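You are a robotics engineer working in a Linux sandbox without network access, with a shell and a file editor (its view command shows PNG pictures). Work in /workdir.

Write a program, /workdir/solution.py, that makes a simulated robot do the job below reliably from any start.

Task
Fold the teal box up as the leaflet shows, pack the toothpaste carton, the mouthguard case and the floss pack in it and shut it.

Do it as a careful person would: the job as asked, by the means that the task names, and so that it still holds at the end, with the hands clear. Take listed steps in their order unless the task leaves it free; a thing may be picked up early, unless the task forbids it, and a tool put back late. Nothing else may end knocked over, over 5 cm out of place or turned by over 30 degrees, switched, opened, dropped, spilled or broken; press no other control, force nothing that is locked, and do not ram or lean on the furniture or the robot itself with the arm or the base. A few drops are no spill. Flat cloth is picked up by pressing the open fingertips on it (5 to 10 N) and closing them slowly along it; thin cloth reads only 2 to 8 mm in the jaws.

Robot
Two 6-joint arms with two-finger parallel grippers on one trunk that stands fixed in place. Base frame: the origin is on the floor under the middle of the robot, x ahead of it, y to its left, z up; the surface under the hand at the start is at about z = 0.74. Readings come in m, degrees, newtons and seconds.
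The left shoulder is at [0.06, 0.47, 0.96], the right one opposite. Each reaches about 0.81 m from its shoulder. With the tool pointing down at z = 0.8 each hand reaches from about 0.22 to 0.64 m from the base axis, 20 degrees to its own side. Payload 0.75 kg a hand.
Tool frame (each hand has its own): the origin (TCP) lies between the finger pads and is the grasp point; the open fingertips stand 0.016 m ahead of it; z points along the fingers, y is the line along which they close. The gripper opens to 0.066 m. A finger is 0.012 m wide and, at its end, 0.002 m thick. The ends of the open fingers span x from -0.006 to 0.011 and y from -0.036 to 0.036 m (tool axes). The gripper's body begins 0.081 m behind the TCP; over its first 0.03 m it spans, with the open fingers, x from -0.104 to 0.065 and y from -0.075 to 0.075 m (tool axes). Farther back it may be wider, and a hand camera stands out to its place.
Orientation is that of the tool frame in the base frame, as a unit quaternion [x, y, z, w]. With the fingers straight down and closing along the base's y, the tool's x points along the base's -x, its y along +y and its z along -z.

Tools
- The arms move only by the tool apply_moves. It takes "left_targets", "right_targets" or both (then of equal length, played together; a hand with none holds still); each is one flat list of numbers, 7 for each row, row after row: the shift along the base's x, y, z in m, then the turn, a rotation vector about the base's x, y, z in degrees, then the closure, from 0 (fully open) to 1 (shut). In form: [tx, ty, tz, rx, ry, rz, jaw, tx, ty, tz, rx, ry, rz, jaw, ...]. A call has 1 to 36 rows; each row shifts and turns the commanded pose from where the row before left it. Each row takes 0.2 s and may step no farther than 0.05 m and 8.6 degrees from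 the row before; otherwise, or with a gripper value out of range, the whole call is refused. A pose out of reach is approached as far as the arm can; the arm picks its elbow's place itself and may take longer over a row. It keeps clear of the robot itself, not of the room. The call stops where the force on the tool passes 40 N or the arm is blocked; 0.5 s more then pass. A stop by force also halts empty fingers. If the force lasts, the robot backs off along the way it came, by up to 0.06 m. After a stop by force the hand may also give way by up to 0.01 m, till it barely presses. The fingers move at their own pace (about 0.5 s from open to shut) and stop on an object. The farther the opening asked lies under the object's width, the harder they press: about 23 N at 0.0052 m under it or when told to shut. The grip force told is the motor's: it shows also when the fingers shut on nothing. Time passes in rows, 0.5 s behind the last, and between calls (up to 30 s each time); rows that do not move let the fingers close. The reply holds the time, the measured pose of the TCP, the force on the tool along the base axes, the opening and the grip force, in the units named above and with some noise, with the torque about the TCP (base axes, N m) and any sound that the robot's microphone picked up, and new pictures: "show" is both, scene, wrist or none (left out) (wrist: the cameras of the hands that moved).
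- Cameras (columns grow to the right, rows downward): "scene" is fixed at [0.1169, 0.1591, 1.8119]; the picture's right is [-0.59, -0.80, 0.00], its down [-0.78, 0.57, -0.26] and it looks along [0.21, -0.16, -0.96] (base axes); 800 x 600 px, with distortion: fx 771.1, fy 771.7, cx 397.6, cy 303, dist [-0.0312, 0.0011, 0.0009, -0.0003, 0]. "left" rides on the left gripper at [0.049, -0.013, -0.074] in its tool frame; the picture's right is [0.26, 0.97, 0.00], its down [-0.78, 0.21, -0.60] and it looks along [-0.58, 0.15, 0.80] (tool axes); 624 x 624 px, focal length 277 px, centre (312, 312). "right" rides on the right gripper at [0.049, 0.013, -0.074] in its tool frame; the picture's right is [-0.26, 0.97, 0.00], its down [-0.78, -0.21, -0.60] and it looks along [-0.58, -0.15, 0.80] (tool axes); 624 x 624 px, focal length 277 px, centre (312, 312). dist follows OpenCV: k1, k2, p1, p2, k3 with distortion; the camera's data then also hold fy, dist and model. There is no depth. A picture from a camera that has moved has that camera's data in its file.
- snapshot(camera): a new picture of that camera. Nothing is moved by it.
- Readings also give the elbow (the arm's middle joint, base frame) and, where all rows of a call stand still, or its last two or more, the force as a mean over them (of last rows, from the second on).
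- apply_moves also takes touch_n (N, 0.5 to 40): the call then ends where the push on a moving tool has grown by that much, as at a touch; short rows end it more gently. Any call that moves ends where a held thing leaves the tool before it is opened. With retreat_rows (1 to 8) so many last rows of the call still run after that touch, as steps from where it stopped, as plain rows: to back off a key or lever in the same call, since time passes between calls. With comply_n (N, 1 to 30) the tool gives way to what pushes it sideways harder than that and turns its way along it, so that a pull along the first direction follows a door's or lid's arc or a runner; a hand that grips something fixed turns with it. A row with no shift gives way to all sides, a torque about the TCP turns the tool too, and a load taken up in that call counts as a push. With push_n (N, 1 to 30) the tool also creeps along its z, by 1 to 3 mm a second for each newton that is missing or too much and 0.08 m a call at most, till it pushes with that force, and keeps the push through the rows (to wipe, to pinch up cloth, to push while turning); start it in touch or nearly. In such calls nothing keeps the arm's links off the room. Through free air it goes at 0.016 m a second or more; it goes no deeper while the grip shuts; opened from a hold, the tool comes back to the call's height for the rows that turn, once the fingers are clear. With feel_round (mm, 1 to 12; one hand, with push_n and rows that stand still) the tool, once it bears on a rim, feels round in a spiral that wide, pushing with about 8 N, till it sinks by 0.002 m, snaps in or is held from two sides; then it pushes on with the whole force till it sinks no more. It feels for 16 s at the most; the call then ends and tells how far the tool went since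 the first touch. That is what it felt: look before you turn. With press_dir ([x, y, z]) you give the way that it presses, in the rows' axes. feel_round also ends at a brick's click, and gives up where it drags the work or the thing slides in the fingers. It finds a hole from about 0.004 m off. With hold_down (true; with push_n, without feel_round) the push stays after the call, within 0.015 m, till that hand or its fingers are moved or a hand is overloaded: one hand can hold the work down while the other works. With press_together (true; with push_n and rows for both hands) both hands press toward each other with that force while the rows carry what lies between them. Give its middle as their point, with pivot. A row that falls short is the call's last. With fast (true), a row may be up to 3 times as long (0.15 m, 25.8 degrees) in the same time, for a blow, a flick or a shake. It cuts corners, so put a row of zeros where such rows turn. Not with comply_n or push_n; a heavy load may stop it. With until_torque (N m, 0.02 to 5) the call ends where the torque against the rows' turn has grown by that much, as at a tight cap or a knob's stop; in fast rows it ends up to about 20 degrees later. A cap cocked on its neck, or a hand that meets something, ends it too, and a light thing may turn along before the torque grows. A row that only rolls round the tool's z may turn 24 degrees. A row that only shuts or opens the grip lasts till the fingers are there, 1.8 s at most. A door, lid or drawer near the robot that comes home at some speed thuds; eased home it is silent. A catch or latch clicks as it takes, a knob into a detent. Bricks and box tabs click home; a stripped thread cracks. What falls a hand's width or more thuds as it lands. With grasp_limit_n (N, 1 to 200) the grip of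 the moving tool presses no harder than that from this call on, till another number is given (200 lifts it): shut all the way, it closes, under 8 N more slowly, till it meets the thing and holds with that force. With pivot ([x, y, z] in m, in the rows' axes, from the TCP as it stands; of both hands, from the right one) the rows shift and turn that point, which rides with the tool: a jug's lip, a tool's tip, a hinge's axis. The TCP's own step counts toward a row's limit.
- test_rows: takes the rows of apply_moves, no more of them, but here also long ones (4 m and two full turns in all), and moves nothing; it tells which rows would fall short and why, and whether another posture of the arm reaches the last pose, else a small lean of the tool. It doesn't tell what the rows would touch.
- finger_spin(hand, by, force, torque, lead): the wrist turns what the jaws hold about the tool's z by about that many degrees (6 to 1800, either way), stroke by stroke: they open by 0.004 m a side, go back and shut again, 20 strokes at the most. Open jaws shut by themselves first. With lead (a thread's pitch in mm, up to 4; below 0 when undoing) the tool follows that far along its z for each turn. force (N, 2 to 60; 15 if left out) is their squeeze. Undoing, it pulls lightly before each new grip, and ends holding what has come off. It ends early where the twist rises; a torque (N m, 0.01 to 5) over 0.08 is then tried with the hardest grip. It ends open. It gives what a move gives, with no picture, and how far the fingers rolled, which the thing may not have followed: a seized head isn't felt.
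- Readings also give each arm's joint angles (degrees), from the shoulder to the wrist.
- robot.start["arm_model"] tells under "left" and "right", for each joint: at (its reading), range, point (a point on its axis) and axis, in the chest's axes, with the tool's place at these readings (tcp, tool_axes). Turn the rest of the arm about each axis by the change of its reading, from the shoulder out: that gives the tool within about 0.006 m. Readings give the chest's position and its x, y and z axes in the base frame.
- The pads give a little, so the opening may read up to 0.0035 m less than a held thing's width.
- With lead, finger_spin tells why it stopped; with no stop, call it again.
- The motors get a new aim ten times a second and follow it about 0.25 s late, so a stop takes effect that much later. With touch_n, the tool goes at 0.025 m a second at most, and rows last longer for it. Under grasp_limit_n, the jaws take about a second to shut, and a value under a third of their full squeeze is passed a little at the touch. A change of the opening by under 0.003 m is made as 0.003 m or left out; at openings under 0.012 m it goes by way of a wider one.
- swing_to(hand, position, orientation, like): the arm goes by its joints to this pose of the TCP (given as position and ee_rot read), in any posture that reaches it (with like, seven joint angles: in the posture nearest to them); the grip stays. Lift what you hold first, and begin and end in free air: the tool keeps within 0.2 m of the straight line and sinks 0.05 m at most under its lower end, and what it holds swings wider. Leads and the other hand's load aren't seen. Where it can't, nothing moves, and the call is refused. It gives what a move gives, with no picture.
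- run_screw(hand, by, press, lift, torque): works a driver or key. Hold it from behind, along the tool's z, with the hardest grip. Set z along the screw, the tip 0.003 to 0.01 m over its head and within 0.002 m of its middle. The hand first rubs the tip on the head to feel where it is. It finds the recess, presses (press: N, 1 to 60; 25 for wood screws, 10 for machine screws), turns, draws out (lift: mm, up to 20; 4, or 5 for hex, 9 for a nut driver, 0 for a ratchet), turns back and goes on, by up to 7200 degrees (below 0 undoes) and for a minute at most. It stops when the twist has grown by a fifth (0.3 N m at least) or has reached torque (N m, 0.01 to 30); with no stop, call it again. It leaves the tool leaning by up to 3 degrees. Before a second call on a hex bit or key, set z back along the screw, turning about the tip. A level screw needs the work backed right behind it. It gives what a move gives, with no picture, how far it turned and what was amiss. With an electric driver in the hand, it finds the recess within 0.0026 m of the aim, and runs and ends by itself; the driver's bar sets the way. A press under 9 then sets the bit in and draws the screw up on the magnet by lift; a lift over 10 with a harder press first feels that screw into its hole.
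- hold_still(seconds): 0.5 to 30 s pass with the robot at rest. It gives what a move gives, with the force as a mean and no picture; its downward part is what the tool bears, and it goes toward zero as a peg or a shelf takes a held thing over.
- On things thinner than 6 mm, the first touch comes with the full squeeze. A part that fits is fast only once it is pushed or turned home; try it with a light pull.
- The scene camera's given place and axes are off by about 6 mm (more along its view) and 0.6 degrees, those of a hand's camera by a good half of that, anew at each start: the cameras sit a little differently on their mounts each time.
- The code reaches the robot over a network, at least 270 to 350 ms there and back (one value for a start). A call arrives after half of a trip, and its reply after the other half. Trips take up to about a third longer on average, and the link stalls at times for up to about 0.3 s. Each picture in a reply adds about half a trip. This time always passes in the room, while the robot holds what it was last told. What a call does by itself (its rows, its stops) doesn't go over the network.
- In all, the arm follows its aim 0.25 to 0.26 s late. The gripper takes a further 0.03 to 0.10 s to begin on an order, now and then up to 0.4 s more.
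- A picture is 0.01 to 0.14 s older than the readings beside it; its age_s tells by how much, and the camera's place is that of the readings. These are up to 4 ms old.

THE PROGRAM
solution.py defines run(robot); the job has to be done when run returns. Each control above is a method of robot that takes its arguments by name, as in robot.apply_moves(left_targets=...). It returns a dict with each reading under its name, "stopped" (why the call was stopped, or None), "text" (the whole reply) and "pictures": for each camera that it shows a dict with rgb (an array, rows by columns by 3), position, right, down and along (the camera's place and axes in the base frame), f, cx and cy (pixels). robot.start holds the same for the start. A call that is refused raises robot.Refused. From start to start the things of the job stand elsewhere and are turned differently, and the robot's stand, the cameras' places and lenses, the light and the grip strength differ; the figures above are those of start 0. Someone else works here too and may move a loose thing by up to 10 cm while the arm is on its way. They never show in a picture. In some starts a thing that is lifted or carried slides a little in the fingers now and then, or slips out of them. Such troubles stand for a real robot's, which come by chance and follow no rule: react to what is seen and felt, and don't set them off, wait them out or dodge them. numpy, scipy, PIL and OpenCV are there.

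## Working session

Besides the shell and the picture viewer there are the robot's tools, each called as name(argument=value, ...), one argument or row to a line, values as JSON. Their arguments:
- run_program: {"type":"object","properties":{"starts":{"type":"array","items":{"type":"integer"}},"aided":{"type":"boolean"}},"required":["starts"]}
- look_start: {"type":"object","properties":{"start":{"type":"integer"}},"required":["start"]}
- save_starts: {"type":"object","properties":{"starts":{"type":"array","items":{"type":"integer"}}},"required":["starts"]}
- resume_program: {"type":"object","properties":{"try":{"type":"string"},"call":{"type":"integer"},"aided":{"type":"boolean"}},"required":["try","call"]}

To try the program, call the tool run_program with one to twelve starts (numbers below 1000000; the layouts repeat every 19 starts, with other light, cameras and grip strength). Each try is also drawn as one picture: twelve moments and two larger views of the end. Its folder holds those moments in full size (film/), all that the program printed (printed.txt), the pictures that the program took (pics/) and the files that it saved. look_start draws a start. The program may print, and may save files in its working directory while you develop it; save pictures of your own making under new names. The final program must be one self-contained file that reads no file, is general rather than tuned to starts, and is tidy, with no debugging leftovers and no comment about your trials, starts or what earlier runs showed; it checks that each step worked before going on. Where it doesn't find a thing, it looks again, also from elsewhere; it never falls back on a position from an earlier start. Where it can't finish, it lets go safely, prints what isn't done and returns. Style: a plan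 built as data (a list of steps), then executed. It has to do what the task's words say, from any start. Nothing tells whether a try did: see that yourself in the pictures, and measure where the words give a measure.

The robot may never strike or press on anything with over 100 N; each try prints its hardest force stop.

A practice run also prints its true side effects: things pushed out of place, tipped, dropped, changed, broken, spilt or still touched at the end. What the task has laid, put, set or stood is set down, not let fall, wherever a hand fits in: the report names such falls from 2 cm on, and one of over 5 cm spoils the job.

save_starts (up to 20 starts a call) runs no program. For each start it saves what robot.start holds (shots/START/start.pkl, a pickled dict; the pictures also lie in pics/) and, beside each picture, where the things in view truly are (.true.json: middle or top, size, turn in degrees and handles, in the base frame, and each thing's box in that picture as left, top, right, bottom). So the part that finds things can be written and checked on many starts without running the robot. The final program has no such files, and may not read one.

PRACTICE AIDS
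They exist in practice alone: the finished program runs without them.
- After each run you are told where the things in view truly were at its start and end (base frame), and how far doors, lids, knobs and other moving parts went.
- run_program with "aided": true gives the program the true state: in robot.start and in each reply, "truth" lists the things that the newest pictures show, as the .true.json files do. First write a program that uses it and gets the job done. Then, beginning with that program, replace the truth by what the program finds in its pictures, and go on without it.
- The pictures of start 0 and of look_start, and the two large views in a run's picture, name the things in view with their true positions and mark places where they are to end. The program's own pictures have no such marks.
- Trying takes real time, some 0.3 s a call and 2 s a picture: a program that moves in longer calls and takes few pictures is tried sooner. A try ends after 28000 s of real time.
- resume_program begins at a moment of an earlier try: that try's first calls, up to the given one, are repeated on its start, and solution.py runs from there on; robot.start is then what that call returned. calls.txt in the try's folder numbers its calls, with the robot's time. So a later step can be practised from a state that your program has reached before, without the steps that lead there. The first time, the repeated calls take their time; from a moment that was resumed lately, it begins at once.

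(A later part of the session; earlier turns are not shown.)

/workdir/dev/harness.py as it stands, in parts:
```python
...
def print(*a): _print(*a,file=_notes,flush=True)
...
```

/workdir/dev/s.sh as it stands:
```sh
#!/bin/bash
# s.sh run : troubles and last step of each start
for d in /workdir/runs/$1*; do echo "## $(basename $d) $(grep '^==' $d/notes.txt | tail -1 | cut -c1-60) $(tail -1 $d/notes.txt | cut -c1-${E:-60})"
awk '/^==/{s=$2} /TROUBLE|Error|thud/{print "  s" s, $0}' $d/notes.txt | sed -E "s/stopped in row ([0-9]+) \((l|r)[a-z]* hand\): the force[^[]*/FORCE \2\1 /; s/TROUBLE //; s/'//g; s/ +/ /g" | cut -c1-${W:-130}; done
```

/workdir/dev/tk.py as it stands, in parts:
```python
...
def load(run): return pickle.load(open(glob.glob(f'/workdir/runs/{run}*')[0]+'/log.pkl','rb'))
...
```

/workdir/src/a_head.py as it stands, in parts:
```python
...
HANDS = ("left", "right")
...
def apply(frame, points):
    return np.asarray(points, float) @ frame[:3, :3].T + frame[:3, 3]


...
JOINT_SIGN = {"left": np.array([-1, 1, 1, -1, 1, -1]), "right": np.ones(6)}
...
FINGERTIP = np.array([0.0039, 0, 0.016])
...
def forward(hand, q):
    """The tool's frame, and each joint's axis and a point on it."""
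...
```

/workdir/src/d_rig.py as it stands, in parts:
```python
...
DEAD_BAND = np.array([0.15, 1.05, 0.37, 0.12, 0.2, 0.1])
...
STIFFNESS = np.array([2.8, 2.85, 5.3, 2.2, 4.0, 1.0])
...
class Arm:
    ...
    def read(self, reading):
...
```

run_program(
  starts=[95,104,110,112,99,100,102,108],
  aided=true,
)

```text
start 95: the program ran to its end; ended at 1608 s after 819 calls; force stops 0; side effects: wj kit flap is still touched; picture: runs/052_start95/film.png
truly, at the start (base frame, m): teal box middle [0.332, 0.114, 0.741], turned -10.0 degrees; toothpaste carton middle [0.253, -0.136, 0.753], turned -16.0 degrees; teal box inside top [0.332, 0.116, 0.743], turned -10.0 degrees; mouthguard case middle [0.487, -0.256, 0.752], turned 124.0 degrees; floss pack middle [0.434, -0.159, 0.75], turned -126.0 degrees; teal box front wall middle [0.313, 0.013, 0.741], turned to -0.0 degrees (shut 90.0, open 0.0); teal box right side middle [0.443, 0.094, 0.741], turned to -0.0 degrees (shut 90.0, open 0.0); teal box back wall middle [0.35, 0.216, 0.741], turned to -0.0 degrees (shut 90.0, open 0.0); teal box left side middle [0.22, 0.134, 0.741], turned to -0.0 degrees (shut 90.0, open 0.0); teal box wall top middle [0.308, -0.017, 0.741], turned to -0.0 degrees (shut 90.0, open 0.0); teal box right front ear middle [0.425, -0.007, 0.741], turned to -0.0 degrees (shut 90.0, open 0.0); teal box left front ear middle [0.202, 0.034, 0.741], turned to -0.0 degrees (shut 90.0, open 0.0); teal box right back ear middle [0.461, 0.195, 0.741], turned to 0.0 degrees (shut 90.0, open 0.0); teal box inner wall middle [0.303, -0.046, 0.741], turned to -0.0 degrees (shut 90.0, open 0.0); teal box left back ear middle [0.239, 0.235, 0.741], turned to 0.0 degrees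 (shut 90.0, open 0.0); teal box lid middle [0.368, 0.312, 0.741], turned to 0.0 degrees (shut 90.0, open 0.0)
truly, at the end (base frame, m): teal box middle [0.447, -0.483, 0.779], turned 55.0 degrees; toothpaste carton middle [0.394, -0.455, 0.763], turned 56.0 degrees; teal box inside top [0.445, -0.481, 0.78], turned 55.0 degrees; mouthguard case middle [0.331, -0.364, 0.756], turned -135.0 degrees; floss pack middle [0.395, -0.521, 0.781], turned -35.0 degrees; teal box left side middle [0.384, -0.549, 0.802], turned to 81.5 degrees (shut 90.0, open 0.0); teal box inner wall middle [0.483, -0.508, 0.869], turned to 58.0 degrees (shut 90.0, open 0.0); teal box left front ear middle [0.453, -0.562, 0.843], turned to 85.6 degrees (shut 90.0, open 0.0); teal box left back ear middle [0.343, -0.485, 0.767], turned to 78.7 degrees (shut 90.0, open 0.0); teal box left lid wing middle [0.241, -0.438, 0.762], turned to 88.4 degrees (shut 90.0, open 0.0); teal box wall top middle [0.506, -0.525, 0.872], turned to 52.5 degrees (shut 90.0, open 0.0); teal box front wall middle [0.505, -0.524, 0.844], turned to 51.5 degrees (shut 90.0, open 0.0); teal box right front ear middle [0.524, -0.462, 0.843], turned to 86.1 degrees (shut 90.0, open 0.0); teal box back wall middle [0.371, -0.429, 0.741], turned to 29.6 degrees (shut 90.0, open 0.0); teal box lid middle [0.291, -0.372, 0.742], turned to 0.5 degrees (shut 90.0, open 0.0); teal box right back ear middle [0.415, -0.384, 0.767], turned to 80.2 degrees (shut 90.0, open 0.0)
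truly, parts that move: teal box front wall turns from 90 (shut) to 0 (open) degrees: -0 at the start, -3.2 to 91.2 on the way, 51.5 at the end; teal box right side turns from 90 (shut) to 0 (open) degrees: -0 at the start, -0 to 144.6 on the way, 81.3 at the end; teal box back wall turns from 90 (shut) to 0 (open) degrees: -0 at the start, -2.6 to 90.6 on the way, 29.6 at the end; teal box left side turns from 90 (shut) to 0 (open) degrees: -0 at the start, -0 to 144.9 on the way, 81.5 at the end; teal box wall top turns from 90 (shut) to 0 (open) degrees: -0 at the start, -0.2 to 93.9 on the way, 52.5 at the end; teal box right front ear turns from 90 (shut) to 0 (open) degrees: -0 at the start, -17 to 151.1 on the way, 86.1 at the end; teal box left front ear turns from 90 (shut) to 0 (open) degrees: -0 at the start, -18.3 to 151.8 on the way, 85.6 at the end; teal box right back ear turns from 90 (shut) to 0 (open) degrees: 0 at the start, -17.2 to 161.2 on the way, 80.2 at the end

start 104: the program ran to its end; ended at 1816 s after 993 calls; force stops 1, the hardest at 40 N; side effects: none; picture: runs/052_start104/film.png
truly, at the start (base frame, m): teal box middle [0.318, 0.246, 0.741], turned -23.0 degrees; toothpaste carton middle [0.321, -0.029, 0.753], turned -113.0 degrees; teal box inside top [0.319, 0.248, 0.743], turned -23.0 degrees; mouthguard case middle [0.447, -0.091, 0.752], turned -172.0 degrees; floss pack middle [0.466, 0.067, 0.75], turned -24.0 degrees; teal box right front ear middle [0.382, 0.107, 0.741], turned to -0.0 degrees (shut 90.0, open 0.0); teal box inner wall middle [0.254, 0.097, 0.741], turned to -0.0 degrees (shut 90.0, open 0.0); teal box wall top middle [0.266, 0.124, 0.741], turned to -0.0 degrees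 (shut 90.0, open 0.0); teal box front wall middle [0.278, 0.151, 0.741], turned to -0.0 degrees (shut 90.0, open 0.0); teal box back wall middle [0.359, 0.341, 0.741], turned to -0.0 degrees (shut 90.0, open 0.0); teal box right back ear middle [0.463, 0.296, 0.741], turned to 0.0 degrees (shut 90.0, open 0.0); teal box lid middle [0.398, 0.431, 0.741], turned to 0.0 degrees (shut 90.0, open 0.0); teal box right lid wing middle [0.493, 0.394, 0.741], turned to 0.0 degrees (shut 90.0, open 0.0); teal box right side middle [0.422, 0.201, 0.741], turned to -0.0 degrees (shut 90.0, open 0.0); teal box left back ear middle [0.255, 0.385, 0.741], turned to 0.0 degrees (shut 90.0, open 0.0); teal box left lid wing middle [0.305, 0.474, 0.741], turned to 0.0 degrees (shut 90.0, open 0.0)
truly, at the end (base frame, m): teal box middle [0.349, -0.298, 0.741], turned 20.0 degrees; toothpaste carton middle [0.328, -0.246, 0.756], turned -160.0 degrees; teal box inside top [0.348, -0.296, 0.743], turned 20.0 degrees; mouthguard case middle [0.368, -0.302, 0.755], turned -73.0 degrees; floss pack middle [0.306, -0.299, 0.753], turned -71.0 degrees; teal box wall top middle [0.374, -0.367, 0.795], turned to 85.7 degrees (shut 90.0, open 0.0); new sieve middle [0.3, -0.55, 0.766], turned -90.0 degrees; teal box left front ear middle [0.32, -0.386, 0.768], turned to 89.6 degrees (shut 90.0, open 0.0); teal box front wall middle [0.375, -0.37, 0.768], turned to 89.5 degrees (shut 90.0, open 0.0); teal box inner wall middle [0.372, -0.364, 0.769], turned to 93.5 degrees (shut 90.0, open 0.0); teal box left side middle [0.267, -0.327, 0.768], turned to 89.5 degrees (shut 90.0, open 0.0); teal box left lid wing middle [0.234, -0.221, 0.858], turned to 88.6 degrees (shut 90.0, open 0.0);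 teal box lid flap middle [0.305, -0.173, 0.936], turned to 54.4 degrees (shut 90.0, open 0.0); teal box lid middle [0.306, -0.176, 0.85], turned to 28.2 degrees (shut 90.0, open 0.0); teal box right side middle [0.431, -0.269, 0.768], turned to 89.5 degrees (shut 90.0, open 0.0); teal box right lid wing middle [0.389, -0.166, 0.858], turned to 91.9 degrees (shut 90.0, open 0.0)
truly, parts that move: teal box right front ear turns from 90 (shut) to 0 (open) degrees: -0 at the start, -15.1 to 149.6 on the way, 89.6 at the end; teal box inner wall turns from 90 (shut) to 0 (open) degrees: -0 at the start, -0.1 to 132.5 on the way, 93.5 at the end; teal box wall top turns from 90 (shut) to 0 (open) degrees: -0 at the start, -3.5 to 93.9 on the way, 85.7 at the end; teal box front wall turns from 90 (shut) to 0 (open) degrees: -0 at the start, -0.7 to 93.2 on the way, 89.5 at the end; teal box back wall turns from 90 (shut) to 0 (open) degrees: -0 at the start, -2.3 to 91.1 on the way, 47.9 at the end; teal box right back ear turns from 90 (shut) to 0 (open) degrees: 0 at the start, -15.2 to 161.7 on the way, 103.5 at the end; teal box lid turns from 90 (shut) to 0 (open) degrees: 0 at the start, -3.7 to 61.3 on the way, 28.2 at the end; teal box right lid wing turns from 90 (shut) to 0 (open) degrees: 0 at the start, 0 to 158.5 on the way, 91.9 at the end

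start 110: the program ran to its end; ended at 582 s after 316 calls; force stops 1, the hardest at 51 N; side effects: none; picture: runs/052_start110/film.png
truly, at the start (base frame, m): teal box middle [0.343, 0.145, 0.741], turned -28.0 degrees; toothpaste carton middle [0.272, -0.091, 0.753], turned -45.0 degrees; teal box inside top [0.344, 0.146, 0.743], turned -28.0 degrees; mouthguard case middle [0.534, -0.025, 0.752], turned -107.0 degrees; floss pack middle [0.491, -0.19, 0.75], turned 154.0 degrees; teal box back wall middle [0.391, 0.236, 0.741], turned to -0.0 degrees (shut 90.0, open 0.0); teal box right side middle [0.443, 0.092, 0.741], turned to -0.0 degrees (shut 90.0, open 0.0); teal box right back ear middle [0.491, 0.183, 0.741], turned to 0.0 degrees (shut 90.0, open 0.0); teal box left side middle [0.243, 0.198, 0.741], turned to -0.0 degrees (shut 90.0, open 0.0); teal box left back ear middle [0.291, 0.288, 0.741], turned to 0.0 degrees (shut 90.0, open 0.0); teal box lid middle [0.437, 0.323, 0.741], turned to 0.0 degrees (shut 90.0, open 0.0); teal box front wall middle [0.295, 0.054, 0.741], turned to -0.0 degrees (shut 90.0, open 0.0); teal box right lid wing middle [0.529, 0.278, 0.741], turned to 0.0 degrees (shut 90.0, open 0.0); teal box wall top middle [0.281, 0.027, 0.741], turned to -0.0 degrees (shut 90.0, open 0.0); teal box right front ear middle [0.395, 0.001, 0.741], turned to -0.0 degrees (shut 90.0, open 0.0); teal box left lid wing middle [0.348, 0.373, 0.741], turned to 0.0 degrees (shut 90.0, open 0.0)
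truly, at the end (base frame, m): teal box middle [0.327, 0.135, 0.742], turned 1.0 degrees; toothpaste carton middle [0.538, -0.389, 0.753], turned -90.0 degrees; teal box inside top [0.327, 0.136, 0.743], turned 1.0 degrees; mouthguard case middle [0.305, -0.33, 0.752], turned -93.0 degrees; floss pack middle [0.425, -0.437, 0.75], turned 90.0 degrees; teal box right side middle [0.435, 0.136, 0.757], turned to 35.1 degrees (shut 90.0, open 0.0); teal box right back ear middle [0.434, 0.239, 0.757], turned to -0.1 degrees (shut 90.0, open 0.0); teal box right front ear middle [0.436, 0.033, 0.757], turned to -0.0 degrees (shut 90.0, open 0.0); teal box back wall middle [0.325, 0.238, 0.741], turned to 0.0 degrees (shut 90.0, open 0.0); teal box right lid wing middle [0.426, 0.34, 0.742], turned to 0.1 degrees (shut 90.0, open 0.0); teal box front wall middle [0.328, 0.031, 0.742], turned to -0.0 degrees (shut 90.0, open 0.0); teal box lid middle [0.324, 0.336, 0.741], turned to 0.0 degrees (shut 90.0, open 0.0); teal box wall top middle [0.328, 0.001, 0.742], turned to -0.0 degrees (shut 90.0, open 0.0); teal box inner wall middle [0.329, -0.028, 0.742], turned to 0.0 degrees (shut 90.0, open 0.0); teal box left side middle [0.214, 0.133, 0.742], turned to 0.3 degrees (shut 90.0, open 0.0); teal box left back ear middle [0.212, 0.236, 0.742], turned to 0.1 degrees (shut 90.0, open 0.0)
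truly, parts that move: teal box back wall turns from 90 (shut) to 0 (open) degrees: -0 at the start, -0 to 0.1 on the way, 0 at the end; teal box right side turns from 90 (shut) to 0 (open) degrees: -0 at the start, -0 to 70.1 on the way, 35.1 at the end; teal box right back ear turns from 90 (shut) to 0 (open) degrees: 0 at the start, -0.1 to 0 on the way, -0.1 at the end; teal box left side turns from 90 (shut) to 0 (open) degrees: -0 at the start, -0 to 0.3 on the way, 0.3 at the end; teal box left back ear turns from 90 (shut) to 0 (open) degrees: 0 at the start, 0 to 0.1 on the way, 0.1 at the end; teal box lid turns from 90 (shut) to 0 (open) degrees: 0 at the start, -0.1 to 0 on the way, 0 at the end; teal box front wall turns from 90 (shut) to 0 (open) degrees: -0 at the start, -0 to 0.1 on the way, -0 at the end; teal box right lid wing turns from 90 (shut) to 0 (open) degrees: 0 at the start, 0 to 0.1 on the way, 0.1 at the end

start 112: the program ran to its end; ended at 84 s after 54 calls; force stops 0; side effects: none; picture: runs/052_start112/film.png
truly, at the start (base frame, m): teal box middle [0.3, 0.05, 0.741], turned 7.0 degrees; toothpaste carton middle [0.227, -0.228, 0.753], turned 95.0 degrees; teal box inside top [0.3, 0.051, 0.743], turned 7.0 degrees; mouthguard case middle [0.385, -0.273, 0.752], turned -102.0 degrees; floss pack middle [0.417, -0.183, 0.75], turned -33.0 degrees; teal box right side middle [0.412, 0.064, 0.741], turned to -0.0 degrees (shut 90.0, open 0.0); teal box front wall middle [0.313, -0.053, 0.741], turned to -0.0 degrees (shut 90.0, open 0.0); teal box back wall middle [0.287, 0.152, 0.741], turned to -0.0 degrees (shut 90.0, open 0.0); teal box right front ear middle [0.425, -0.038, 0.741], turned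 to -0.0 degrees (shut 90.0, open 0.0); teal box right back ear middle [0.399, 0.166, 0.741], turned to 0.0 degrees (shut 90.0, open 0.0); teal box wall top middle [0.317, -0.083, 0.741], turned to -0.0 degrees (shut 90.0, open 0.0); teal box left side middle [0.188, 0.035, 0.741], turned to -0.0 degrees (shut 90.0, open 0.0); teal box inner wall middle [0.321, -0.112, 0.741], turned to -0.0 degrees (shut 90.0, open 0.0); teal box left front ear middle [0.201, -0.066, 0.741], turned to -0.0 degrees (shut 90.0, open 0.0); teal box left back ear middle [0.175, 0.137, 0.741], turned to 0.0 degrees (shut 90.0, open 0.0); leaflet middle [0.631, -0.006, 0.873], turned -101.0 degrees
truly, at the end (base frame, m): teal box middle [0.3, 0.05, 0.741], turned 7.0 degrees; toothpaste carton middle [0.227, -0.279, 0.753], turned 95.0 degrees; teal box inside top [0.3, 0.051, 0.743], turned 7.0 degrees; mouthguard case middle [0.385, -0.273, 0.752], turned -102.0 degrees; floss pack middle [0.417, -0.183, 0.75], turned -33.0 degrees; teal box inner wall middle [0.321, -0.112, 0.741], turned to -0.0 degrees (shut 90.0, open 0.0); teal box wall top middle [0.317, -0.083, 0.741], turned to -0.0 degrees (shut 90.0, open 0.0); teal box left front ear middle [0.201, -0.066, 0.741], turned to -0.0 degrees (shut 90.0, open 0.0); teal box front wall middle [0.313, -0.053, 0.741], turned to -0.0 degrees (shut 90.0, open 0.0); teal box right front ear middle [0.425, -0.038, 0.741], turned to -0.0 degrees (shut 90.0, open 0.0); teal box left side middle [0.188, 0.035, 0.741], turned to -0.0 degrees (shut 90.0, open 0.0); teal box lid flap middle [0.263, 0.342, 0.741], turned to 0.0 degrees (shut 90.0, open 0.0); teal box right side middle [0.412, 0.064, 0.741], turned to -0.0 degrees (shut 90.0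, open 0.0); teal box lid middle [0.275, 0.249, 0.741], turned to 0.0 degrees (shut 90.0, open 0.0); teal box right lid wing middle [0.376, 0.265, 0.741], turned to 0.0 degrees (shut 90.0, open 0.0); teal box left lid wing middle [0.173, 0.24, 0.741], turned to 0.0 degrees (shut 90.0, open 0.0)
truly, parts that move: teal box right side turns from 90 (shut) to 0 (open) degrees: -0 at the start, -0 to -0 on the way, -0 at the end; teal box front wall turns from 90 (shut) to 0 (open) degrees: -0 at the start, -0 to -0 on the way, -0 at the end; teal box back wall turns from 90 (shut) to 0 (open) degrees: -0 at the start, -0 to -0 on the way, -0 at the end; teal box right front ear turns from 90 (shut) to 0 (open) degrees: -0 at the start, -0 to -0 on the way, -0 at the end; teal box right back ear turns from 90 (shut) to 0 (open) degrees: 0 at the start, 0 to 0 on the way, 0 at the end; teal box wall top turns from 90 (shut) to 0 (open) degrees: -0 at the start, -0 to -0 on the way, -0 at the end; teal box left side turns from 90 (shut) to 0 (open) degrees: -0 at the start, -0 to -0 on the way, -0 at the end; teal box inner wall turns from 90 (shut) to 0 (open) degrees: -0 at the start, -0 to -0 on the way, -0 at the end

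start 99: the program ran to its end; ended at 993 s after 529 calls; force stops 3, the hardest at 42 N; side effects: wj kit front is still touched; wj kit inner is still touched; picture: runs/052_start99/film.png
truly, at the start (base frame, m): teal box middle [0.382, 0.154, 0.741], turned 28.0 degrees; toothpaste carton middle [0.553, -0.021, 0.753], turned 20.0 degrees; teal box inside top [0.381, 0.156, 0.743], turned 28.0 degrees; mouthguard case middle [0.348, -0.224, 0.752], turned -106.0 degrees; floss pack middle [0.441, -0.207, 0.75], turned -100.0 degrees; teal box left side middle [0.281, 0.102, 0.741], turned to -0.0 degrees (shut 90.0, open 0.0); teal box left back ear middle [0.234, 0.193, 0.741], turned to 0.0 degrees (shut 90.0, open 0.0); teal box back wall middle [0.334, 0.246, 0.741], turned to -0.0 degrees (shut 90.0, open 0.0); teal box left front ear middle [0.329, 0.011, 0.741], turned to -0.0 degrees (shut 90.0, open 0.0); teal box front wall middle [0.43, 0.062, 0.741], turned to -0.0 degrees (shut 90.0, open 0.0); teal box wall top middle [0.443, 0.036, 0.741], turned to -0.0 degrees (shut 90.0, open 0.0); teal box inner wall middle [0.457, 0.01, 0.741], turned to -0.0 degrees (shut 90.0, open 0.0); teal box right side middle [0.482, 0.206, 0.741], turned to -0.0 degrees (shut 90.0, open 0.0); teal box right back ear middle [0.435, 0.297, 0.741], turned to 0.0 degrees (shut 90.0, open 0.0); teal box left lid wing middle [0.197, 0.288, 0.741], turned to 0.0 degrees (shut 90.0, open 0.0); teal box lid middle [0.289, 0.332, 0.741], turned to 0.0 degrees (shut 90.0, open 0.0)
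truly, at the end (base frame, m): teal box middle [0.35, 0.089, 0.75], turned 13.0 degrees; toothpaste carton middle [0.53, -0.39, 0.753], turned 91.0 degrees; teal box inside top [0.35, 0.09, 0.752], turned 13.0 degrees; mouthguard case middle [0.418, -0.441, 0.752], turned 179.0 degrees; teal box right front ear middle [0.424, 0.031, 0.78], turned to 89.9 degrees (shut 90.0, open 0.0); teal box wall top middle [0.367, 0.018, 0.807], turned to 44.0 degrees (shut 90.0, open 0.0); teal box inner wall middle [0.365, 0.025, 0.784], turned to 123.9 degrees (shut 90.0, open 0.0); teal box front wall middle [0.368, 0.015, 0.778], turned to 90.5 degrees (shut 90.0, open 0.0); teal box right side middle [0.435, 0.109, 0.778], turned to 87.4 degrees (shut 90.0, open 0.0); teal box left front ear middle [0.31, 0.004, 0.779], turned to 89.9 degrees (shut 90.0, open 0.0); teal box left side middle [0.265, 0.069, 0.776], turned to 87.3 degrees (shut 90.0, open 0.0); teal box left back ear middle [0.276, 0.147, 0.776], turned to 89.4 degrees (shut 90.0, open 0.0); teal box right back ear middle [0.39, 0.173, 0.777], turned to 90.4 degrees (shut 90.0, open 0.0); teal box back wall middle [0.327, 0.189, 0.748], turned to -0.6 degrees (shut 90.0, open 0.0); teal box left lid wing middle [0.204, 0.264, 0.745], turned to 1.0 degrees (shut 90.0, open 0.0); teal box lid middle [0.304, 0.284, 0.745], turned to -0.0 degrees (shut 90.0, open 0.0)
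truly, parts that move: teal box left side turns from 90 (shut) to 0 (open) degrees: -0 at the start, -0 to 126.8 on the way, 87.3 at the end; teal box left back ear turns from 90 (shut) to 0 (open) degrees: 0 at the start, -0.5 to 163 on the way, 89.4 at the end; teal box back wall turns from 90 (shut) to 0 (open) degrees: -0 at the start, -2.5 to 1.3 on the way, -0.6 at the end; teal box left front ear turns from 90 (shut) to 0 (open) degrees: -0 at the start, -0 to 151.3 on the way, 89.9 at the end; teal box front wall turns from 90 (shut) to 0 (open) degrees: -0 at the start, -2.4 to 95.4 on the way, 90.5 at the end; teal box wall top turns from 90 (shut) to 0 (open) degrees: -0 at the start, -0.1 to 44 on the way, 44 at the end; teal box inner wall turns from 90 (shut) to 0 (open) degrees: -0 at the start, -0 to 126.3 on the way, 123.9 at the end; teal box right side turns from 90 (shut) to 0 (open) degrees: -0 at the start, -0 to 143.4 on the way, 87.4 at the end

start 100: the program ran to its end; ended at 1164 s after 632 calls; force stops 2, the hardest at 42 N; side effects: none; picture: runs/052_start100/film.png
truly, at the start (base frame, m): teal box middle [0.314, 0.15, 0.741], turned -32.0 degrees; toothpaste carton middle [0.449, -0.31, 0.753], turned 77.0 degrees; teal box inside top [0.315, 0.151, 0.743], turned -32.0 degrees; mouthguard case middle [0.359, -0.168, 0.752], turned -158.0 degrees; floss pack middle [0.453, -0.062, 0.75], turned -114.0 degrees; teal box front wall middle [0.26, 0.062, 0.741], turned to -0.0 degrees (shut 90.0, open 0.0); teal box wall top middle [0.244, 0.037, 0.741], turned to -0.0 degrees (shut 90.0, open 0.0); teal box inner wall middle [0.228, 0.012, 0.741], turned to -0.0 degrees (shut 90.0, open 0.0); teal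 box right front ear middle [0.356, 0.003, 0.741], turned to -0.0 degrees (shut 90.0, open 0.0); teal box right side middle [0.41, 0.09, 0.741], turned to -0.0 degrees (shut 90.0, open 0.0); teal box left front ear middle [0.164, 0.123, 0.741], turned to -0.0 degrees (shut 90.0, open 0.0); teal box left side middle [0.218, 0.21, 0.741], turned to -0.0 degrees (shut 90.0, open 0.0); mask box middle [0.77, -0.36, 0.78], turned -86.0 degrees; teal box back wall middle [0.369, 0.237, 0.741], turned to -0.0 degrees (shut 90.0, open 0.0); teal box right back ear middle [0.464, 0.177, 0.741], turned to 0.0 degrees (shut 90.0, open 0.0); teal box left back ear middle [0.273, 0.297, 0.741], turned to 0.0 degrees (shut 90.0, open 0.0)
truly, at the end (base frame, m): teal box middle [0.379, 0.038, 0.742], turned -4.0 degrees; toothpaste carton middle [0.529, -0.395, 0.753], turned 90.0 degrees; teal box inside top [0.379, 0.039, 0.743], turned -4.0 degrees; mouthguard case middle [0.412, -0.446, 0.752], turned 178.0 degrees; teal box right back ear middle [0.446, 0.106, 0.773], turned to 90.7 degrees (shut 90.0, open 0.0); teal box back wall middle [0.385, 0.141, 0.741], turned to -0.0 degrees (shut 90.0, open 0.0); teal box left back ear middle [0.32, 0.115, 0.773], turned to 89.8 degrees (shut 90.0, open 0.0); teal box inner wall middle [0.372, -0.065, 0.815], turned to 52.8 degrees (shut 90.0, open 0.0); teal box right front ear middle [0.437, -0.041, 0.773], turned to 87.3 degrees (shut 90.0, open 0.0); teal box wall top middle [0.372, -0.071, 0.788], turned to 0.9 degrees (shut 90.0, open 0.0); teal box right side middle [0.47, 0.032, 0.768], turned to 78.5 degrees (shut 90.0, open 0.0); teal box lid middle [0.391, 0.239, 0.741], turned to -0.0 degrees (shut 90.0, open 0.0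); teal box left side middle [0.287, 0.043, 0.768], turned to 78.4 degrees (shut 90.0, open 0.0); teal box front wall middle [0.373, -0.054, 0.763], turned to 54.5 degrees (shut 90.0, open 0.0); teal box right lid wing middle [0.494, 0.235, 0.742], turned to 1.2 degrees (shut 90.0, open 0.0); teal box left front ear middle [0.311, -0.033, 0.773], turned to 86.3 degrees (shut 90.0, open 0.0)
truly, parts that move: teal box front wall turns from 90 (shut) to 0 (open) degrees: -0 at the start, -3.1 to 95.4 on the way, 54.5 at the end; teal box wall top turns from 90 (shut) to 0 (open) degrees: -0 at the start, -6.7 to 14.6 on the way, 0.9 at the end; teal box inner wall turns from 90 (shut) to 0 (open) degrees: -0 at the start, -0 to 123.8 on the way, 52.8 at the end; teal box right front ear turns from 90 (shut) to 0 (open) degrees: -0 at the start, -8.6 to 152.9 on the way, 87.3 at the end; teal box right side turns from 90 (shut) to 0 (open) degrees: -0 at the start, -0 to 140.7 on the way, 78.5 at the end; teal box left front ear turns from 90 (shut) to 0 (open) degrees: -0 at the start, -10.9 to 151.5 on the way, 86.3 at the end; teal box left side turns from 90 (shut) to 0 (open) degrees: -0 at the start, -0 to 141.7 on the way, 78.4 at the end; teal box back wall turns from 90 (shut) to 0 (open) degrees: -0 at the start, -2.9 to 5.4 on the way, -0 at the end

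start 102: the program ran to its end; ended at 1006 s after 542 calls; force stops 0; side effects: none; picture: runs/052_start102/film.png
truly, at the start (base frame, m): teal box middle [0.266, 0.201, 0.741], turned 6.0 degrees; toothpaste carton middle [0.293, -0.041, 0.753], turned -143.0 degrees; teal box inside top [0.266, 0.202, 0.743], turned 6.0 degrees; mouthguard case middle [0.416, -0.15, 0.752], turned 56.0 degrees; floss pack middle [0.503, -0.056, 0.75], turned 111.0 degrees; teal box right side middle [0.379, 0.212, 0.741], turned to -0.0 degrees (shut 90.0, open 0.0); teal box right back ear middle [0.369, 0.314, 0.741], turned to 0.0 degrees (shut 90.0, open 0.0); teal box back wall middle [0.256, 0.303, 0.741], turned to -0.0 degrees (shut 90.0, open 0.0); teal box right front ear middle [0.389, 0.11, 0.741], turned to -0.0 degrees (shut 90.0, open 0.0); teal box inner wall middle [0.282, 0.039, 0.741], turned to -0.0 degrees (shut 90.0, open 0.0); teal box front wall middle [0.277, 0.098, 0.741], turned to -0.0 degrees (shut 90.0, open 0.0); teal box wall top middle [0.279, 0.068, 0.741], turned to -0.0 degrees (shut 90.0, open 0.0); teal box right lid wing middle [0.348, 0.414, 0.741], turned to 0.0 degrees (shut 90.0, open 0.0); teal box lid middle [0.247, 0.401, 0.741], turned to 0.0 degrees (shut 90.0, open 0.0); teal box left side middle [0.154, 0.19, 0.741], turned to -0.0 degrees (shut 90.0, open 0.0); leaflet middle [0.662, 0.282, 0.873], turned -98.0 degrees
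truly, at the end (base frame, m): teal box middle [0.348, -0.041, 0.742], turned 1.0 degrees; toothpaste carton middle [0.534, -0.386, 0.753], turned -90.0 degrees; teal box inside top [0.348, -0.039, 0.743], turned 1.0 degrees; mouthguard case middle [0.42, -0.435, 0.752], turned -1.0 degrees; floss pack middle [0.299, -0.328, 0.75], turned -180.0 degrees; teal box lid flap middle [0.345, 0.251, 0.753], turned to 31.2 degrees (shut 90.0, open 0.0); teal box lid middle [0.346, 0.161, 0.741], turned to -0.0 degrees (shut 90.0, open 0.0); teal box right lid wing middle [0.448, 0.165, 0.742], turned to 0.2 degrees (shut 90.0, open 0.0); teal box left lid wing middle [0.243, 0.163, 0.742], turned to 0.2 degrees (shut 90.0, open 0.0); teal box back wall middle [0.347, 0.063, 0.742], turned to -0.0 degrees (shut 90.0, open 0.0); teal box right back ear middle [0.404, 0.033, 0.768], turned to 89.5 degrees (shut 90.0, open 0.0); teal box left back ear middle [0.29, 0.032, 0.768], turned to 90.0 degrees (shut 90.0, open 0.0); new sieve middle [0.25, -0.55, 0.766], turned -90.0 degrees; leaflet middle [0.662, 0.282, 0.873], turned -98.0 degrees; teal box right side middle [0.435, -0.04, 0.768], turned to 89.8 degrees (shut 90.0, open 0.0); teal box left side middle [0.261, -0.042, 0.768], turned to 89.7 degrees (shut 90.0, open 0.0)
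truly, parts that move: teal box right side turns from 90 (shut) to 0 (open) degrees: -0 at the start, -0 to 142.9 on the way, 89.8 at the end; teal box right back ear turns from 90 (shut) to 0 (open) degrees: 0 at the start, -14.2 to 161.3 on the way, 89.5 at the end; teal box back wall turns from 90 (shut) to 0 (open) degrees: -0 at the start, -4.2 to 0.4 on the way, -0 at the end; teal box right front ear turns from 90 (shut) to 0 (open) degrees: -0 at the start, -14.1 to 151.2 on the way, 89.6 at the end; teal box inner wall turns from 90 (shut) to 0 (open) degrees: -0 at the start, -0 to 126.2 on the way, 85.7 at the end; teal box front wall turns from 90 (shut) to 0 (open) degrees: -0 at the start, -1.6 to 91.5 on the way, 89.5 at the end; teal box wall top turns from 90 (shut) to 0 (open) degrees: -0 at the start, -0.1 to 94.1 on the way, 93.5 at the end; teal box right lid wing turns from 90 (shut) to 0 (open) degrees: 0 at the start, 0 to 0.2 on the way, 0.2 at the end

start 108: the program ran to its end; ended at 524 s after 276 calls; force stops 3, the hardest at 42 N; side effects: none; picture: runs/052_start108/film.png
truly, at the start (base frame, m): teal box middle [0.323, 0.225, 0.741], turned 20.0 degrees; toothpaste carton middle [0.364, -0.02, 0.753], turned -157.0 degrees; teal box inside top [0.322, 0.226, 0.743], turned 20.0 degrees; mouthguard case middle [0.397, -0.22, 0.752], turned -10.0 degrees; floss pack middle [0.503, -0.118, 0.75], turned -171.0 degrees; teal box front wall middle [0.359, 0.128, 0.741], turned to -0.0 degrees (shut 90.0, open 0.0); teal box wall top middle [0.369, 0.1, 0.741], turned to -0.0 degrees (shut 90.0, open 0.0); teal box inner wall middle [0.38, 0.072, 0.741], turned to -0.0 degrees (shut 90.0, open 0.0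); teal box left front ear middle [0.253, 0.089, 0.741], turned to -0.0 degrees (shut 90.0, open 0.0); teal box left side middle [0.217, 0.185, 0.741], turned to 0.0 degrees (shut 90.0, open 0.0); teal box right front ear middle [0.464, 0.168, 0.741], turned to -0.0 degrees (shut 90.0, open 0.0); teal box right side middle [0.429, 0.264, 0.741], turned to -0.0 degrees (shut 90.0, open 0.0); teal box back wall middle [0.287, 0.321, 0.741], turned to -0.0 degrees (shut 90.0, open 0.0); teal box left back ear middle [0.181, 0.281, 0.741], turned to 0.0 degrees (shut 90.0, open 0.0); teal box right back ear middle [0.393, 0.36, 0.741], turned to 0.0 degrees (shut 90.0, open 0.0); teal box lid middle [0.252, 0.413, 0.741], turned to -0.0 degrees (shut 90.0, open 0.0)
truly, at the end (base frame, m): teal box middle [0.421, 0.126, 0.742], turned 6.0 degrees; toothpaste carton middle [0.528, -0.391, 0.753], turned -89.0 degrees; teal box inside top [0.421, 0.128, 0.743], turned 6.0 degrees; mouthguard case middle [0.415, -0.441, 0.752], turned -2.0 degrees; floss pack middle [0.298, -0.333, 0.75], turned 180.0 degrees; teal box left side middle [0.324, 0.116, 0.766], turned to 66.4 degrees (shut 90.0, open 0.0); teal box left back ear middle [0.314, 0.218, 0.766], turned to 0.0 degrees (shut 90.0, open 0.0); teal box back wall middle [0.41, 0.229, 0.742], turned to 0.0 degrees (shut 90.0, open 0.0); teal box left front ear middle [0.335, 0.014, 0.766], turned to -0.0 degrees (shut 90.0, open 0.0); teal box right side middle [0.511, 0.136, 0.768], turned to 81.4 degrees (shut 90.0, open 0.0); teal box front wall middle [0.432, 0.024, 0.742], turned to 0.1 degrees (shut 90.0, open 0.0); teal box wall top middle [0.435, -0.006, 0.742], turned to -0.0 degrees (shut 90.0, open 0.0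); teal box left lid wing middle [0.298, 0.319, 0.742], turned to 0.1 degrees (shut 90.0, open 0.0); teal box lid middle [0.4, 0.327, 0.742], turned to -0.0 degrees (shut 90.0, open 0.0); teal box right front ear middle [0.522, 0.034, 0.768], turned to 0.1 degrees (shut 90.0, open 0.0); teal box inner wall middle [0.438, -0.035, 0.742], turned to 0.0 degrees (shut 90.0, open 0.0)
truly, parts that move: teal box front wall turns from 90 (shut) to 0 (open) degrees: -0 at the start, -0 to 0.2 on the way, 0.1 at the end; teal box wall top turns from 90 (shut) to 0 (open) degrees: -0 at the start, -0.1 to -0 on the way, -0 at the end; teal box inner wall turns from 90 (shut) to 0 (open) degrees: -0 at the start, -0 to 0.1 on the way, 0 at the end; teal box left front ear turns from 90 (shut) to 0 (open) degrees: -0 at the start, -0 to -0 on the way, -0 at the end; teal box left side turns from 90 (shut) to 0 (open) degrees: 0 at the start, 0 to 119.3 on the way, 66.4 at the end; teal box right front ear turns from 90 (shut) to 0 (open) degrees: -0 at the start, -13.1 to 0.1 on the way, 0.1 at the end; teal box right side turns from 90 (shut) to 0 (open) degrees: -0 at the start, -0 to 142.8 on the way, 81.4 at the end; teal box back wall turns from 90 (shut) to 0 (open) degrees: -0 at the start, -0 to 0.7 on the way, 0 at the end
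```

```bash
cd /workdir && dev/s.sh 052
```

```text
## 052_start100 == 9 roll the front wall over the ears and click it in call  FAILED
 s1 14 the toothpaste carton has moved [set_aside, carry] [ 0.314 0.15 -32. 0. ]
 s5 243 the fingers jam on the near side [fold_up, sweep] [0.422 0.129 5. 0. ] ns=25
 s5 321 the near side does not lift [fold_up, raise_edge] [0.426 0.125 8. 0. ]
 s9 585 a place is out of reach [lock_front_wall, click_tabs, press_down] [ 0.371 0.025 -7. 2. ] nfe=86 ffe=84 front=73 top=-2 inn
 s9 597 the box is not where it was [lock_front_wall, roll_front_wall, hold_down] [ 0.374 0.031 -6. 0. ] ns=78 fs=72 front=52 inne
 s9 626 FORCE r3 [lock_front_wall, roll_front_wall, lead] [ 0.378 0.03 -5. 0. ] ns=78 top=7 inner=81
## 052_start102 == 10 crease the lid's flap call 421 t=None FAILED
 s10 511 the flap does not lift [fold_up, raise_edge] [ 0.35 -0.05 0. 0. ]
 s10 529 the box is not where it was [fold_up, sight, check] [ 0.348 -0.041 1. 0. ]
 s10 539 the box is not where it was [fold_up, sight, check] [ 0.348 -0.041 1. 0. ]
## 052_start104 == 17 shut the lid call 967 t=None FAILED
 s9 451 a place is out of reach [lock_front_wall, click_tabs, press_down] [ 0.361 0.03 -5. 0. ] nfe=86 ffe=84 front=74 top=-1 inne
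 s9 508 the card is not under the fingers [lock_front_wall, click_tabs, press] [0.36 0.015 5. 6. ] ns=88 fs=88 top=22 inner=131
 s12 847 FORCE l1 [fold_up, sweep, go] [ 0.408 -0.037 2. 0. ]
 s17 984 the lid jams [shut_lid, push] [ 0.347 -0.012 0. 0. ]
 s17 992 the box is not in sight [find_box] [ 0.349 -0.298 20. 0. ] nbe=87 fbe=104 top=86 inner=94 back=48 lid=28 flap=54
 s17 993 the box is not in sight [find_box] [ 0.349 -0.298 20. 0. ]
## 052_start108 == 5 fold the near side up call 180 t=None FAILED
 s5 197 FORCE l3 [fold_up, raise_edge, stroke] [0.398 0.126 6. 0. ]
 s5 211 FORCE l2 [fold_up, raise_edge, stroke] [0.401 0.126 6. 0. ]
 s5 273 FORCE l1 [fold_up, sweep, go] [0.42 0.127 6. 0. ]
## 052_start110 == 4 fold the far side up call 55 t=None FAILED
 s4 131 the fingers jam on the far side [fold_up, sweep] [ 0.336 0.129 -3. 0. ] fs=33
 s4 225 the far side does not lift [fold_up, raise_edge] [ 0.326 0.133 -2. 0. ]
 s4 313 the far side does not lift [fold_up, raise_edge] [0.327 0.135 1. 0. ]
## 052_start112 == 1 clear the toothpaste carton away call 3 t=None FAILED
 s1 17 stopped in row 4 (right hand): the held thing left the tool; the commanded pose [set_aside, carry, move] [0.3 0.05 7. 0. ]
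 s1 34 stopped in row 4 (right hand): the held thing left the tool; the commanded pose [set_aside, carry, move] [0.3 0.05 7. 0. ]
 s1 51 stopped in row 4 (right hand): the held thing left the tool; the commanded pose [set_aside, carry, move] [0.3 0.05 7. 0. ]
## 052_start95 == 17 shut the lid call 792 t=None FAILED
 s14 734 the toothpaste carton has moved [pack, carry] [ 0.344 -0.019 1. 0. ]
 s17 813 the lid jams [shut_lid, push] [ 0.348 -0.092 1. 59. ]
 s17 818 the box is not in sight [find_box] [ 0.447 -0.483 55. 30. ] ns=82 fs=81 ffe=86 nbe=79 fbe=80 front=52 top=52 inner=58 bac
 s17 819 the box is not in sight [find_box] [ 0.447 -0.483 55. 30. ]
## 052_start99 == 9 roll the front wall over the ears and click it in call  FAILED
 s4 87 the box does not slide to its place [slide_box] [0.348 0.13 4. 0. ]
 s5 189 FORCE l3 [fold_up, raise_edge, stroke] [0.396 0.13 7. 0. ]
 s5 262 the near side does not stand up [fold_up] [0.428 0.13 9. 0. ]
 s9 421 FORCE r5 [lock_front_wall, roll_front_wall, lead] [0.353 0.015 3. 0. ] nfe=113 ffe=122 top=17
 s9 478 FORCE l2 [lock_front_wall, click_tabs, press_down] [ 0.35 0.084 11. 0. ] nfe=90 ffe=90 front=90 top=15 inner=106
 s9 528 a place is out of reach [lock_front_wall, click_tabs, move] [ 0.349 0.087 13. 0. ] top=43 inner=122
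```

```bash
cd /workdir && cat > dev/st.sh <<'EOF'
#!/bin/bash
# st.sh run step : the notes of one step
sed -n "/^== $2 /,/^== $(($2+1)) /p" /workdir/runs/$1*/notes.txt | sed -E 's/\[ *0\.[0-9]+ +-?0\.[0-9]+ +-?[0-9]+\. +0\. +\]//; s/ +/ /g; s/\[ /[/g' | grep -v -E "${X:-^$}" | cut -c1-${W:-120}
EOF
chmod +x dev/st.sh; X='see scene|sweep 0,(66|26|7)|^==' dev/st.sh 052_start110 4 | head -32; echo; X='see scene|^==|sweep' dev/st.sh 052_start102 10 | head -24
```

```text
 86 w 65.4 2:65/10 8:65/10 11:64/10 14:64/10 17:64/10 24:62/8 33:49/0 fs=14
 90 rest 12 
 102 w 65.1 2:65/8 8:64/5 11:64/9 14:63/8 17:62/6 24:61/6 33:48/9 42:48/7 fs=56
 106 rest 27 fs=28
 118 w 61.4 2:59/8 8:57/8 11:57/6 14:55/7 17:54/6 24:44/1 fs=53
 122 rest 27 fs=30
 129 sweep 0,44:46/6 
 131 TROUBLE the fingers jam on the far side ['fold_up', 'sweep'] fs=33
 138 see left 1.00 d[-2.4 -1.8 -0. ] fs=30(75)
 145 measured far side 30.0 fs=30
 160 w 57.7 2:56/5 8:54/7 11:52/7 14:50/5 17:49/6 24:42/3 33:42/0 fs=70
 164 rest 13 fs=35
 172 w 53.6 2:42/4 8:42/0 fs=62
 176 rest 13 fs=35
 185 w 59.8 2:53/6 8:47/4 11:42/2 fs=62
 189 rest 13 fs=35
 197 w 53.9 2:43/4 8:42/0 fs=62
 201 rest 13 fs=35
 209 w 58.3 2:52/7 8:43/1 fs=59
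 213 rest 13 fs=35
 221 w 59.2 2:50/4 8:42/1 fs=60
 225 rest 13 fs=35
 225 TROUBLE the far side does not lift ['fold_up', 'raise_edge'] 
 239 measured far side 32.0 
 249 w 54.2 2:45/5 8:42/0 fs=63
 253 rest 10 fs=35
 261 w 52.1 2:43/4 8:42/0 fs=61
 265 rest 10 fs=35
 273 w 52.4 2:44/4 8:43/0 fs=59
 277 rest 10 fs=35
 285 w 52.7 2:44/4 8:42/0 fs=60
 289 rest 10 fs=35

 423 see left 1.00 d[3.7 -2.7 -0. ] inner=86(90)
 431 see left 0.98 d[3.4 -1.9 -0.5] inner=86(90)
 433 see left 1.00 d[3.4 -2. -0.5] inner=86(90)
 440 w 57.3 2:57/10 8:57/10 11:40/0 
 444 rest 1 
 451 w 57.3 2:57/10 8:57/10 11:40/1 
 455 rest 2 
 462 w 57.3 2:57/7 8:57/6 11:42/0 
 466 rest 3 
 476 w 53.8 2:53/9 8:53/8 11:53/7 14:37/0 flap=2
 480 rest 5 
 491 w 55.7 2:55/8 8:55/7 11:55/6 14:54/5 17:54/9 24:53/6 33:36/0 flap=17
 495 rest 16 
 507 w 54.6 2:54/7 8:53/9 11:53/8 14:52/5 17:51/7 24:47/6 33:40/3 42:37/6 flap=62
 511 rest 30 flap=31
 511 TROUBLE the flap does not lift ['fold_up', 'raise_edge'] 
 518 see left 0.99 d[3.1 -1.8 0.1] inner=86(90)
 525 measured flap 32.0 
 527 see left 0.72 d[3.5 -2. -0.6] inner=86(90)
 529 see left 0.53 d[3.5 -2. -0.6] inner=86(90)
 529 TROUBLE the box is not where it was ['fold_up', 'sight', 'check'] 
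 535 measured flap 32.0 
 537 see left 0.75 d[3.5 -2. -0.6] inner=86(90)
 539 see left 0.55 d[3.5 -2. -0.6] inner=86(90)
```

```bash
cd /workdir && cat > dev/fr.py <<'EOF'
"""fr.py run first last hand : reading, push, slack force, lag"""
import sys,glob,pickle
for f in sorted(glob.glob('/workdir/src/?_*.py')): exec(open(f).read())
np.set_printoptions(precision=0,suppress=True,linewidth=200)
L=pickle.load(open(sorted(glob.glob(f'/workdir/runs/{sys.argv[1]}*'))[0]+'/log.pkl','rb')); h=sys.argv[4]
for n,r,st in L[1:]:
    if int(sys.argv[2])<=n<=int(sys.argv[3]) and h+'_position' in r:
        a=st['arms'][h]; q=np.array(r[h+'_joint angles'])[[0,1,3,4,5,6]]*JOINT_SIGN[h]
        tip=lambda q: apply(forward(h,q)[0],FINGERTIP)
        print(n,'F',np.array(r[h+'_contact_force']),'push',a['push'],'slack',(a['slack']/DEAD_BAND*9).round().astype(int),'lag',1000*(tip(a['goal'])-tip(q)),(a['goal']-q).round().astype(int)[3:],f"w={r[h+'_grip_width']*1000:.0f}",'STOP'*bool(r['stopped']))
EOF
python3 dev/fr.py 052_start108 192 197 left; python3 dev/fr.py 052_start108 268 273 left; python3 dev/fr.py 052_start102 430 440 left; cat runs/05[12]*/notes.txt | grep -E '^ +[0-9]+ (w |rest)' | awk '$2=="w"{n=0; for(i=4;i<=NF;i++) if($i~/^[0-9]+:/){split($i,a,/[:\/]/); t=a[1]; f=a[3]}; if(first) printf "%s%s ", t, (f<2.5?"s":""); } $2=="rest"{first=($3<2)} BEGIN{first=1}' | head -c 300
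```

```text
193 F [-18.  13.  21.] push [ 0.  0. -4.] slack [ 9  9 -9 -9  9  9] lag [ 9.  3. -0.] [1 0 0] w=66 
194 F [-10.  12.  16.] push [ 0.  0. -4.] slack [ 9  9 -9 -9  9  9] lag [1. 2. 0.] [0 0 1] w=66 
195 F [-11.  11.  35.] push [  0.   0. -20.] slack [ 9  9 -9 -9  9  9] lag [0. 2. 0.] [0 0 1] w=65 
196 F [-5.  6. 36.] push [  0.   0. -20.] slack [ 9  9 -9 -9  9  9] lag [-2.  2.  0.] [0 0 1] w=61 
197 F [ 1. -2.  0.] push [  0.   0. -20.] slack [ 9  9 -9 -9  9  9] lag [5. 3. 0.] [0 0 1] w=60 STOP
268 F [ 10. -11.  -7.] push [0. 0. 0.] slack [-9 -9  9  9  9 -9] lag [-2.  1. -8.] [-1  0  0] w=66 
270 F [-11.   9.   3.] push [0. 0. 0.] slack [ 9  9 -9 -9  9  9] lag [1. 1. 2.] [0 0 0] w=66 
271 F [-8.  8. 21.] push [ 0.  0. -8.] slack [ 9  9 -9 -9 -9  9] lag [-0.  0. -1.] [0 0 0] w=65 
272 F [-10.  10.  22.] push [  0.   0. -15.] slack [ 9  9 -9 -9  9  9] lag [0. 1. 1.] [0 0 1] w=64 
273 F [ 4. -3.  4.] push [  0.   0. -15.] slack [ 9  9 -9 -9  9  9] lag [ 9.  4. -4.] [ 0 -1  1] w=64 STOP
430 F [2. 0. 6.] push [0. 0. 0.] slack [-9  9  9 -9 -9  9] lag [-1. -2. -1.] [-1 -1  0] w=59 
432 F [ 3. -1.  6.] push [0. 0. 0.] slack [-9  9  9 -9 -9  9] lag [0. 1. 1.] [0 0 0] w=59 
434 F [-10.  12.   8.] push [ 0.  0. -4.] slack [-9  9 -9  9  9 -9] lag [ 1. -5.  3.] [-1 -1  1] w=59 
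435 F [-10.   8.   5.] push [ 0.  0. -4.] slack [-9  9 -9  9  9 -9] lag [ 1. -1.  2.] [0 0 0] w=59 
436 F [-3.  4. 25.] push [  0.   0. -20.] slack [-9  9 -9  9  9 -9] lag [ 2. -2.  3.] [0 0 0] w=59 
437 F [-4.  5. 28.] push [  0.   0. -20.] slack [-9  9 -9  9  9 -9] lag [ 2. -1.  3.] [0 0 0] w=57 
438 F [-9. 10. 24.] push [  0.   0. -20.] slack [-9  9 -9  9  9 -9] lag [ 2. -4.  3.] [0 0 0] w=57 
439 F [-11.  12.  25.] push [  0.   0. -19.] slack [-9  9 -9  9  9 -9] lag [ 2. -4.  3.] [0 0 0] w=57 
440 F [-5.  1. 19.] push [  0.   0. -19.] slack [-9  9 -9  9  9 -9] lag [ 3. -0.  5.] [0 0 0] w=40 
8s 24s 33s 11s 
```

```bash
cd /workdir && cat > dev/fr2.py <<'EOF'
import sys,glob,pickle
for f in sorted(glob.glob('/workdir/src/?_*.py')): exec(open(f).read())
np.set_printoptions(precision=1,suppress=True,linewidth=200)
def pred(h,q,tau,push):
    tool,ax,pts=forward(h,q); J=np.hstack([np.cross(ax,tool[:3,3]-pts),ax])
    return -push-np.linalg.lstsq(J,tau,rcond=0.02)[0][:3]
for d in sorted(glob.glob('/workdir/runs/052*')):
    L=pickle.load(open(d+'/log.pkl','rb')); R=[];D=[];last={}; free=[]
    for n,r,st in L[1:]:
        c,a=r['args']
        for h in HANDS:
            if h+'_targets' in a and not r['stopped']:
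                A=st['arms'][h]; p=pred(h,A['goal'],STIFFNESS*A['slack'],A['push']); F=np.array(r[h+'_contact_force']); res=F-p
                if np.linalg.norm(A['push'])>11:
                    R.append(np.linalg.norm(F)-np.linalg.norm(p))
                    if h in last: D.append(np.linalg.norm(F)-np.linalg.norm(p+last[h]))
                if not A['push'].any() and len(a[h+'_targets'])>21 and np.linalg.norm(p)>10: free.append(F@p/(p@p))
                last[h]=res
    if R: print(d[-8:],len(R),'err',np.percentile(R,[5,50,95,100]),'with residual',np.percentile(D,[5,50,95,100]),'free',np.percentile(free,[25,50,75]).round(2).tolist())
EOF
python3 dev/fr2.py
```

```text
start100 166 err [-20.   -2.9   5.3  11.6] with residual [-15.3  -1.3   8.4  18.5] free [0.55, 0.64, 0.77]
start102 171 err [-15.5  -1.6   4.2   9.4] with residual [-12.7  -0.5   7.   13.2] free [0.57, 0.7, 0.81]
start104 301 err [-12.1  -1.8   5.9  11.5] with residual [-11.7  -0.6   8.6  14.7] free [0.56, 0.69, 0.8]
start108 99 err [-9.9 -1.2  5.2  8.7] with residual [-9.8 -0.6  5.7 11.1] free [0.54, 0.67, 0.78]
start110 101 err [-9.6 -3.   2.6  4.3] with residual [-23.2  -0.2   6.2   9.7] free [0.57, 0.7, 0.74]
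_start95 276 err [-14.4  -2.5   4.8   8.6] with residual [-12.5  -0.6   8.5  14.8] free [0.59, 0.72, 0.82]
_start99 118 err [-13.5  -0.8   6.8  11.7] with residual [-12.4  -0.7   8.4  13.1] free [0.55, 0.67, 0.8]
```

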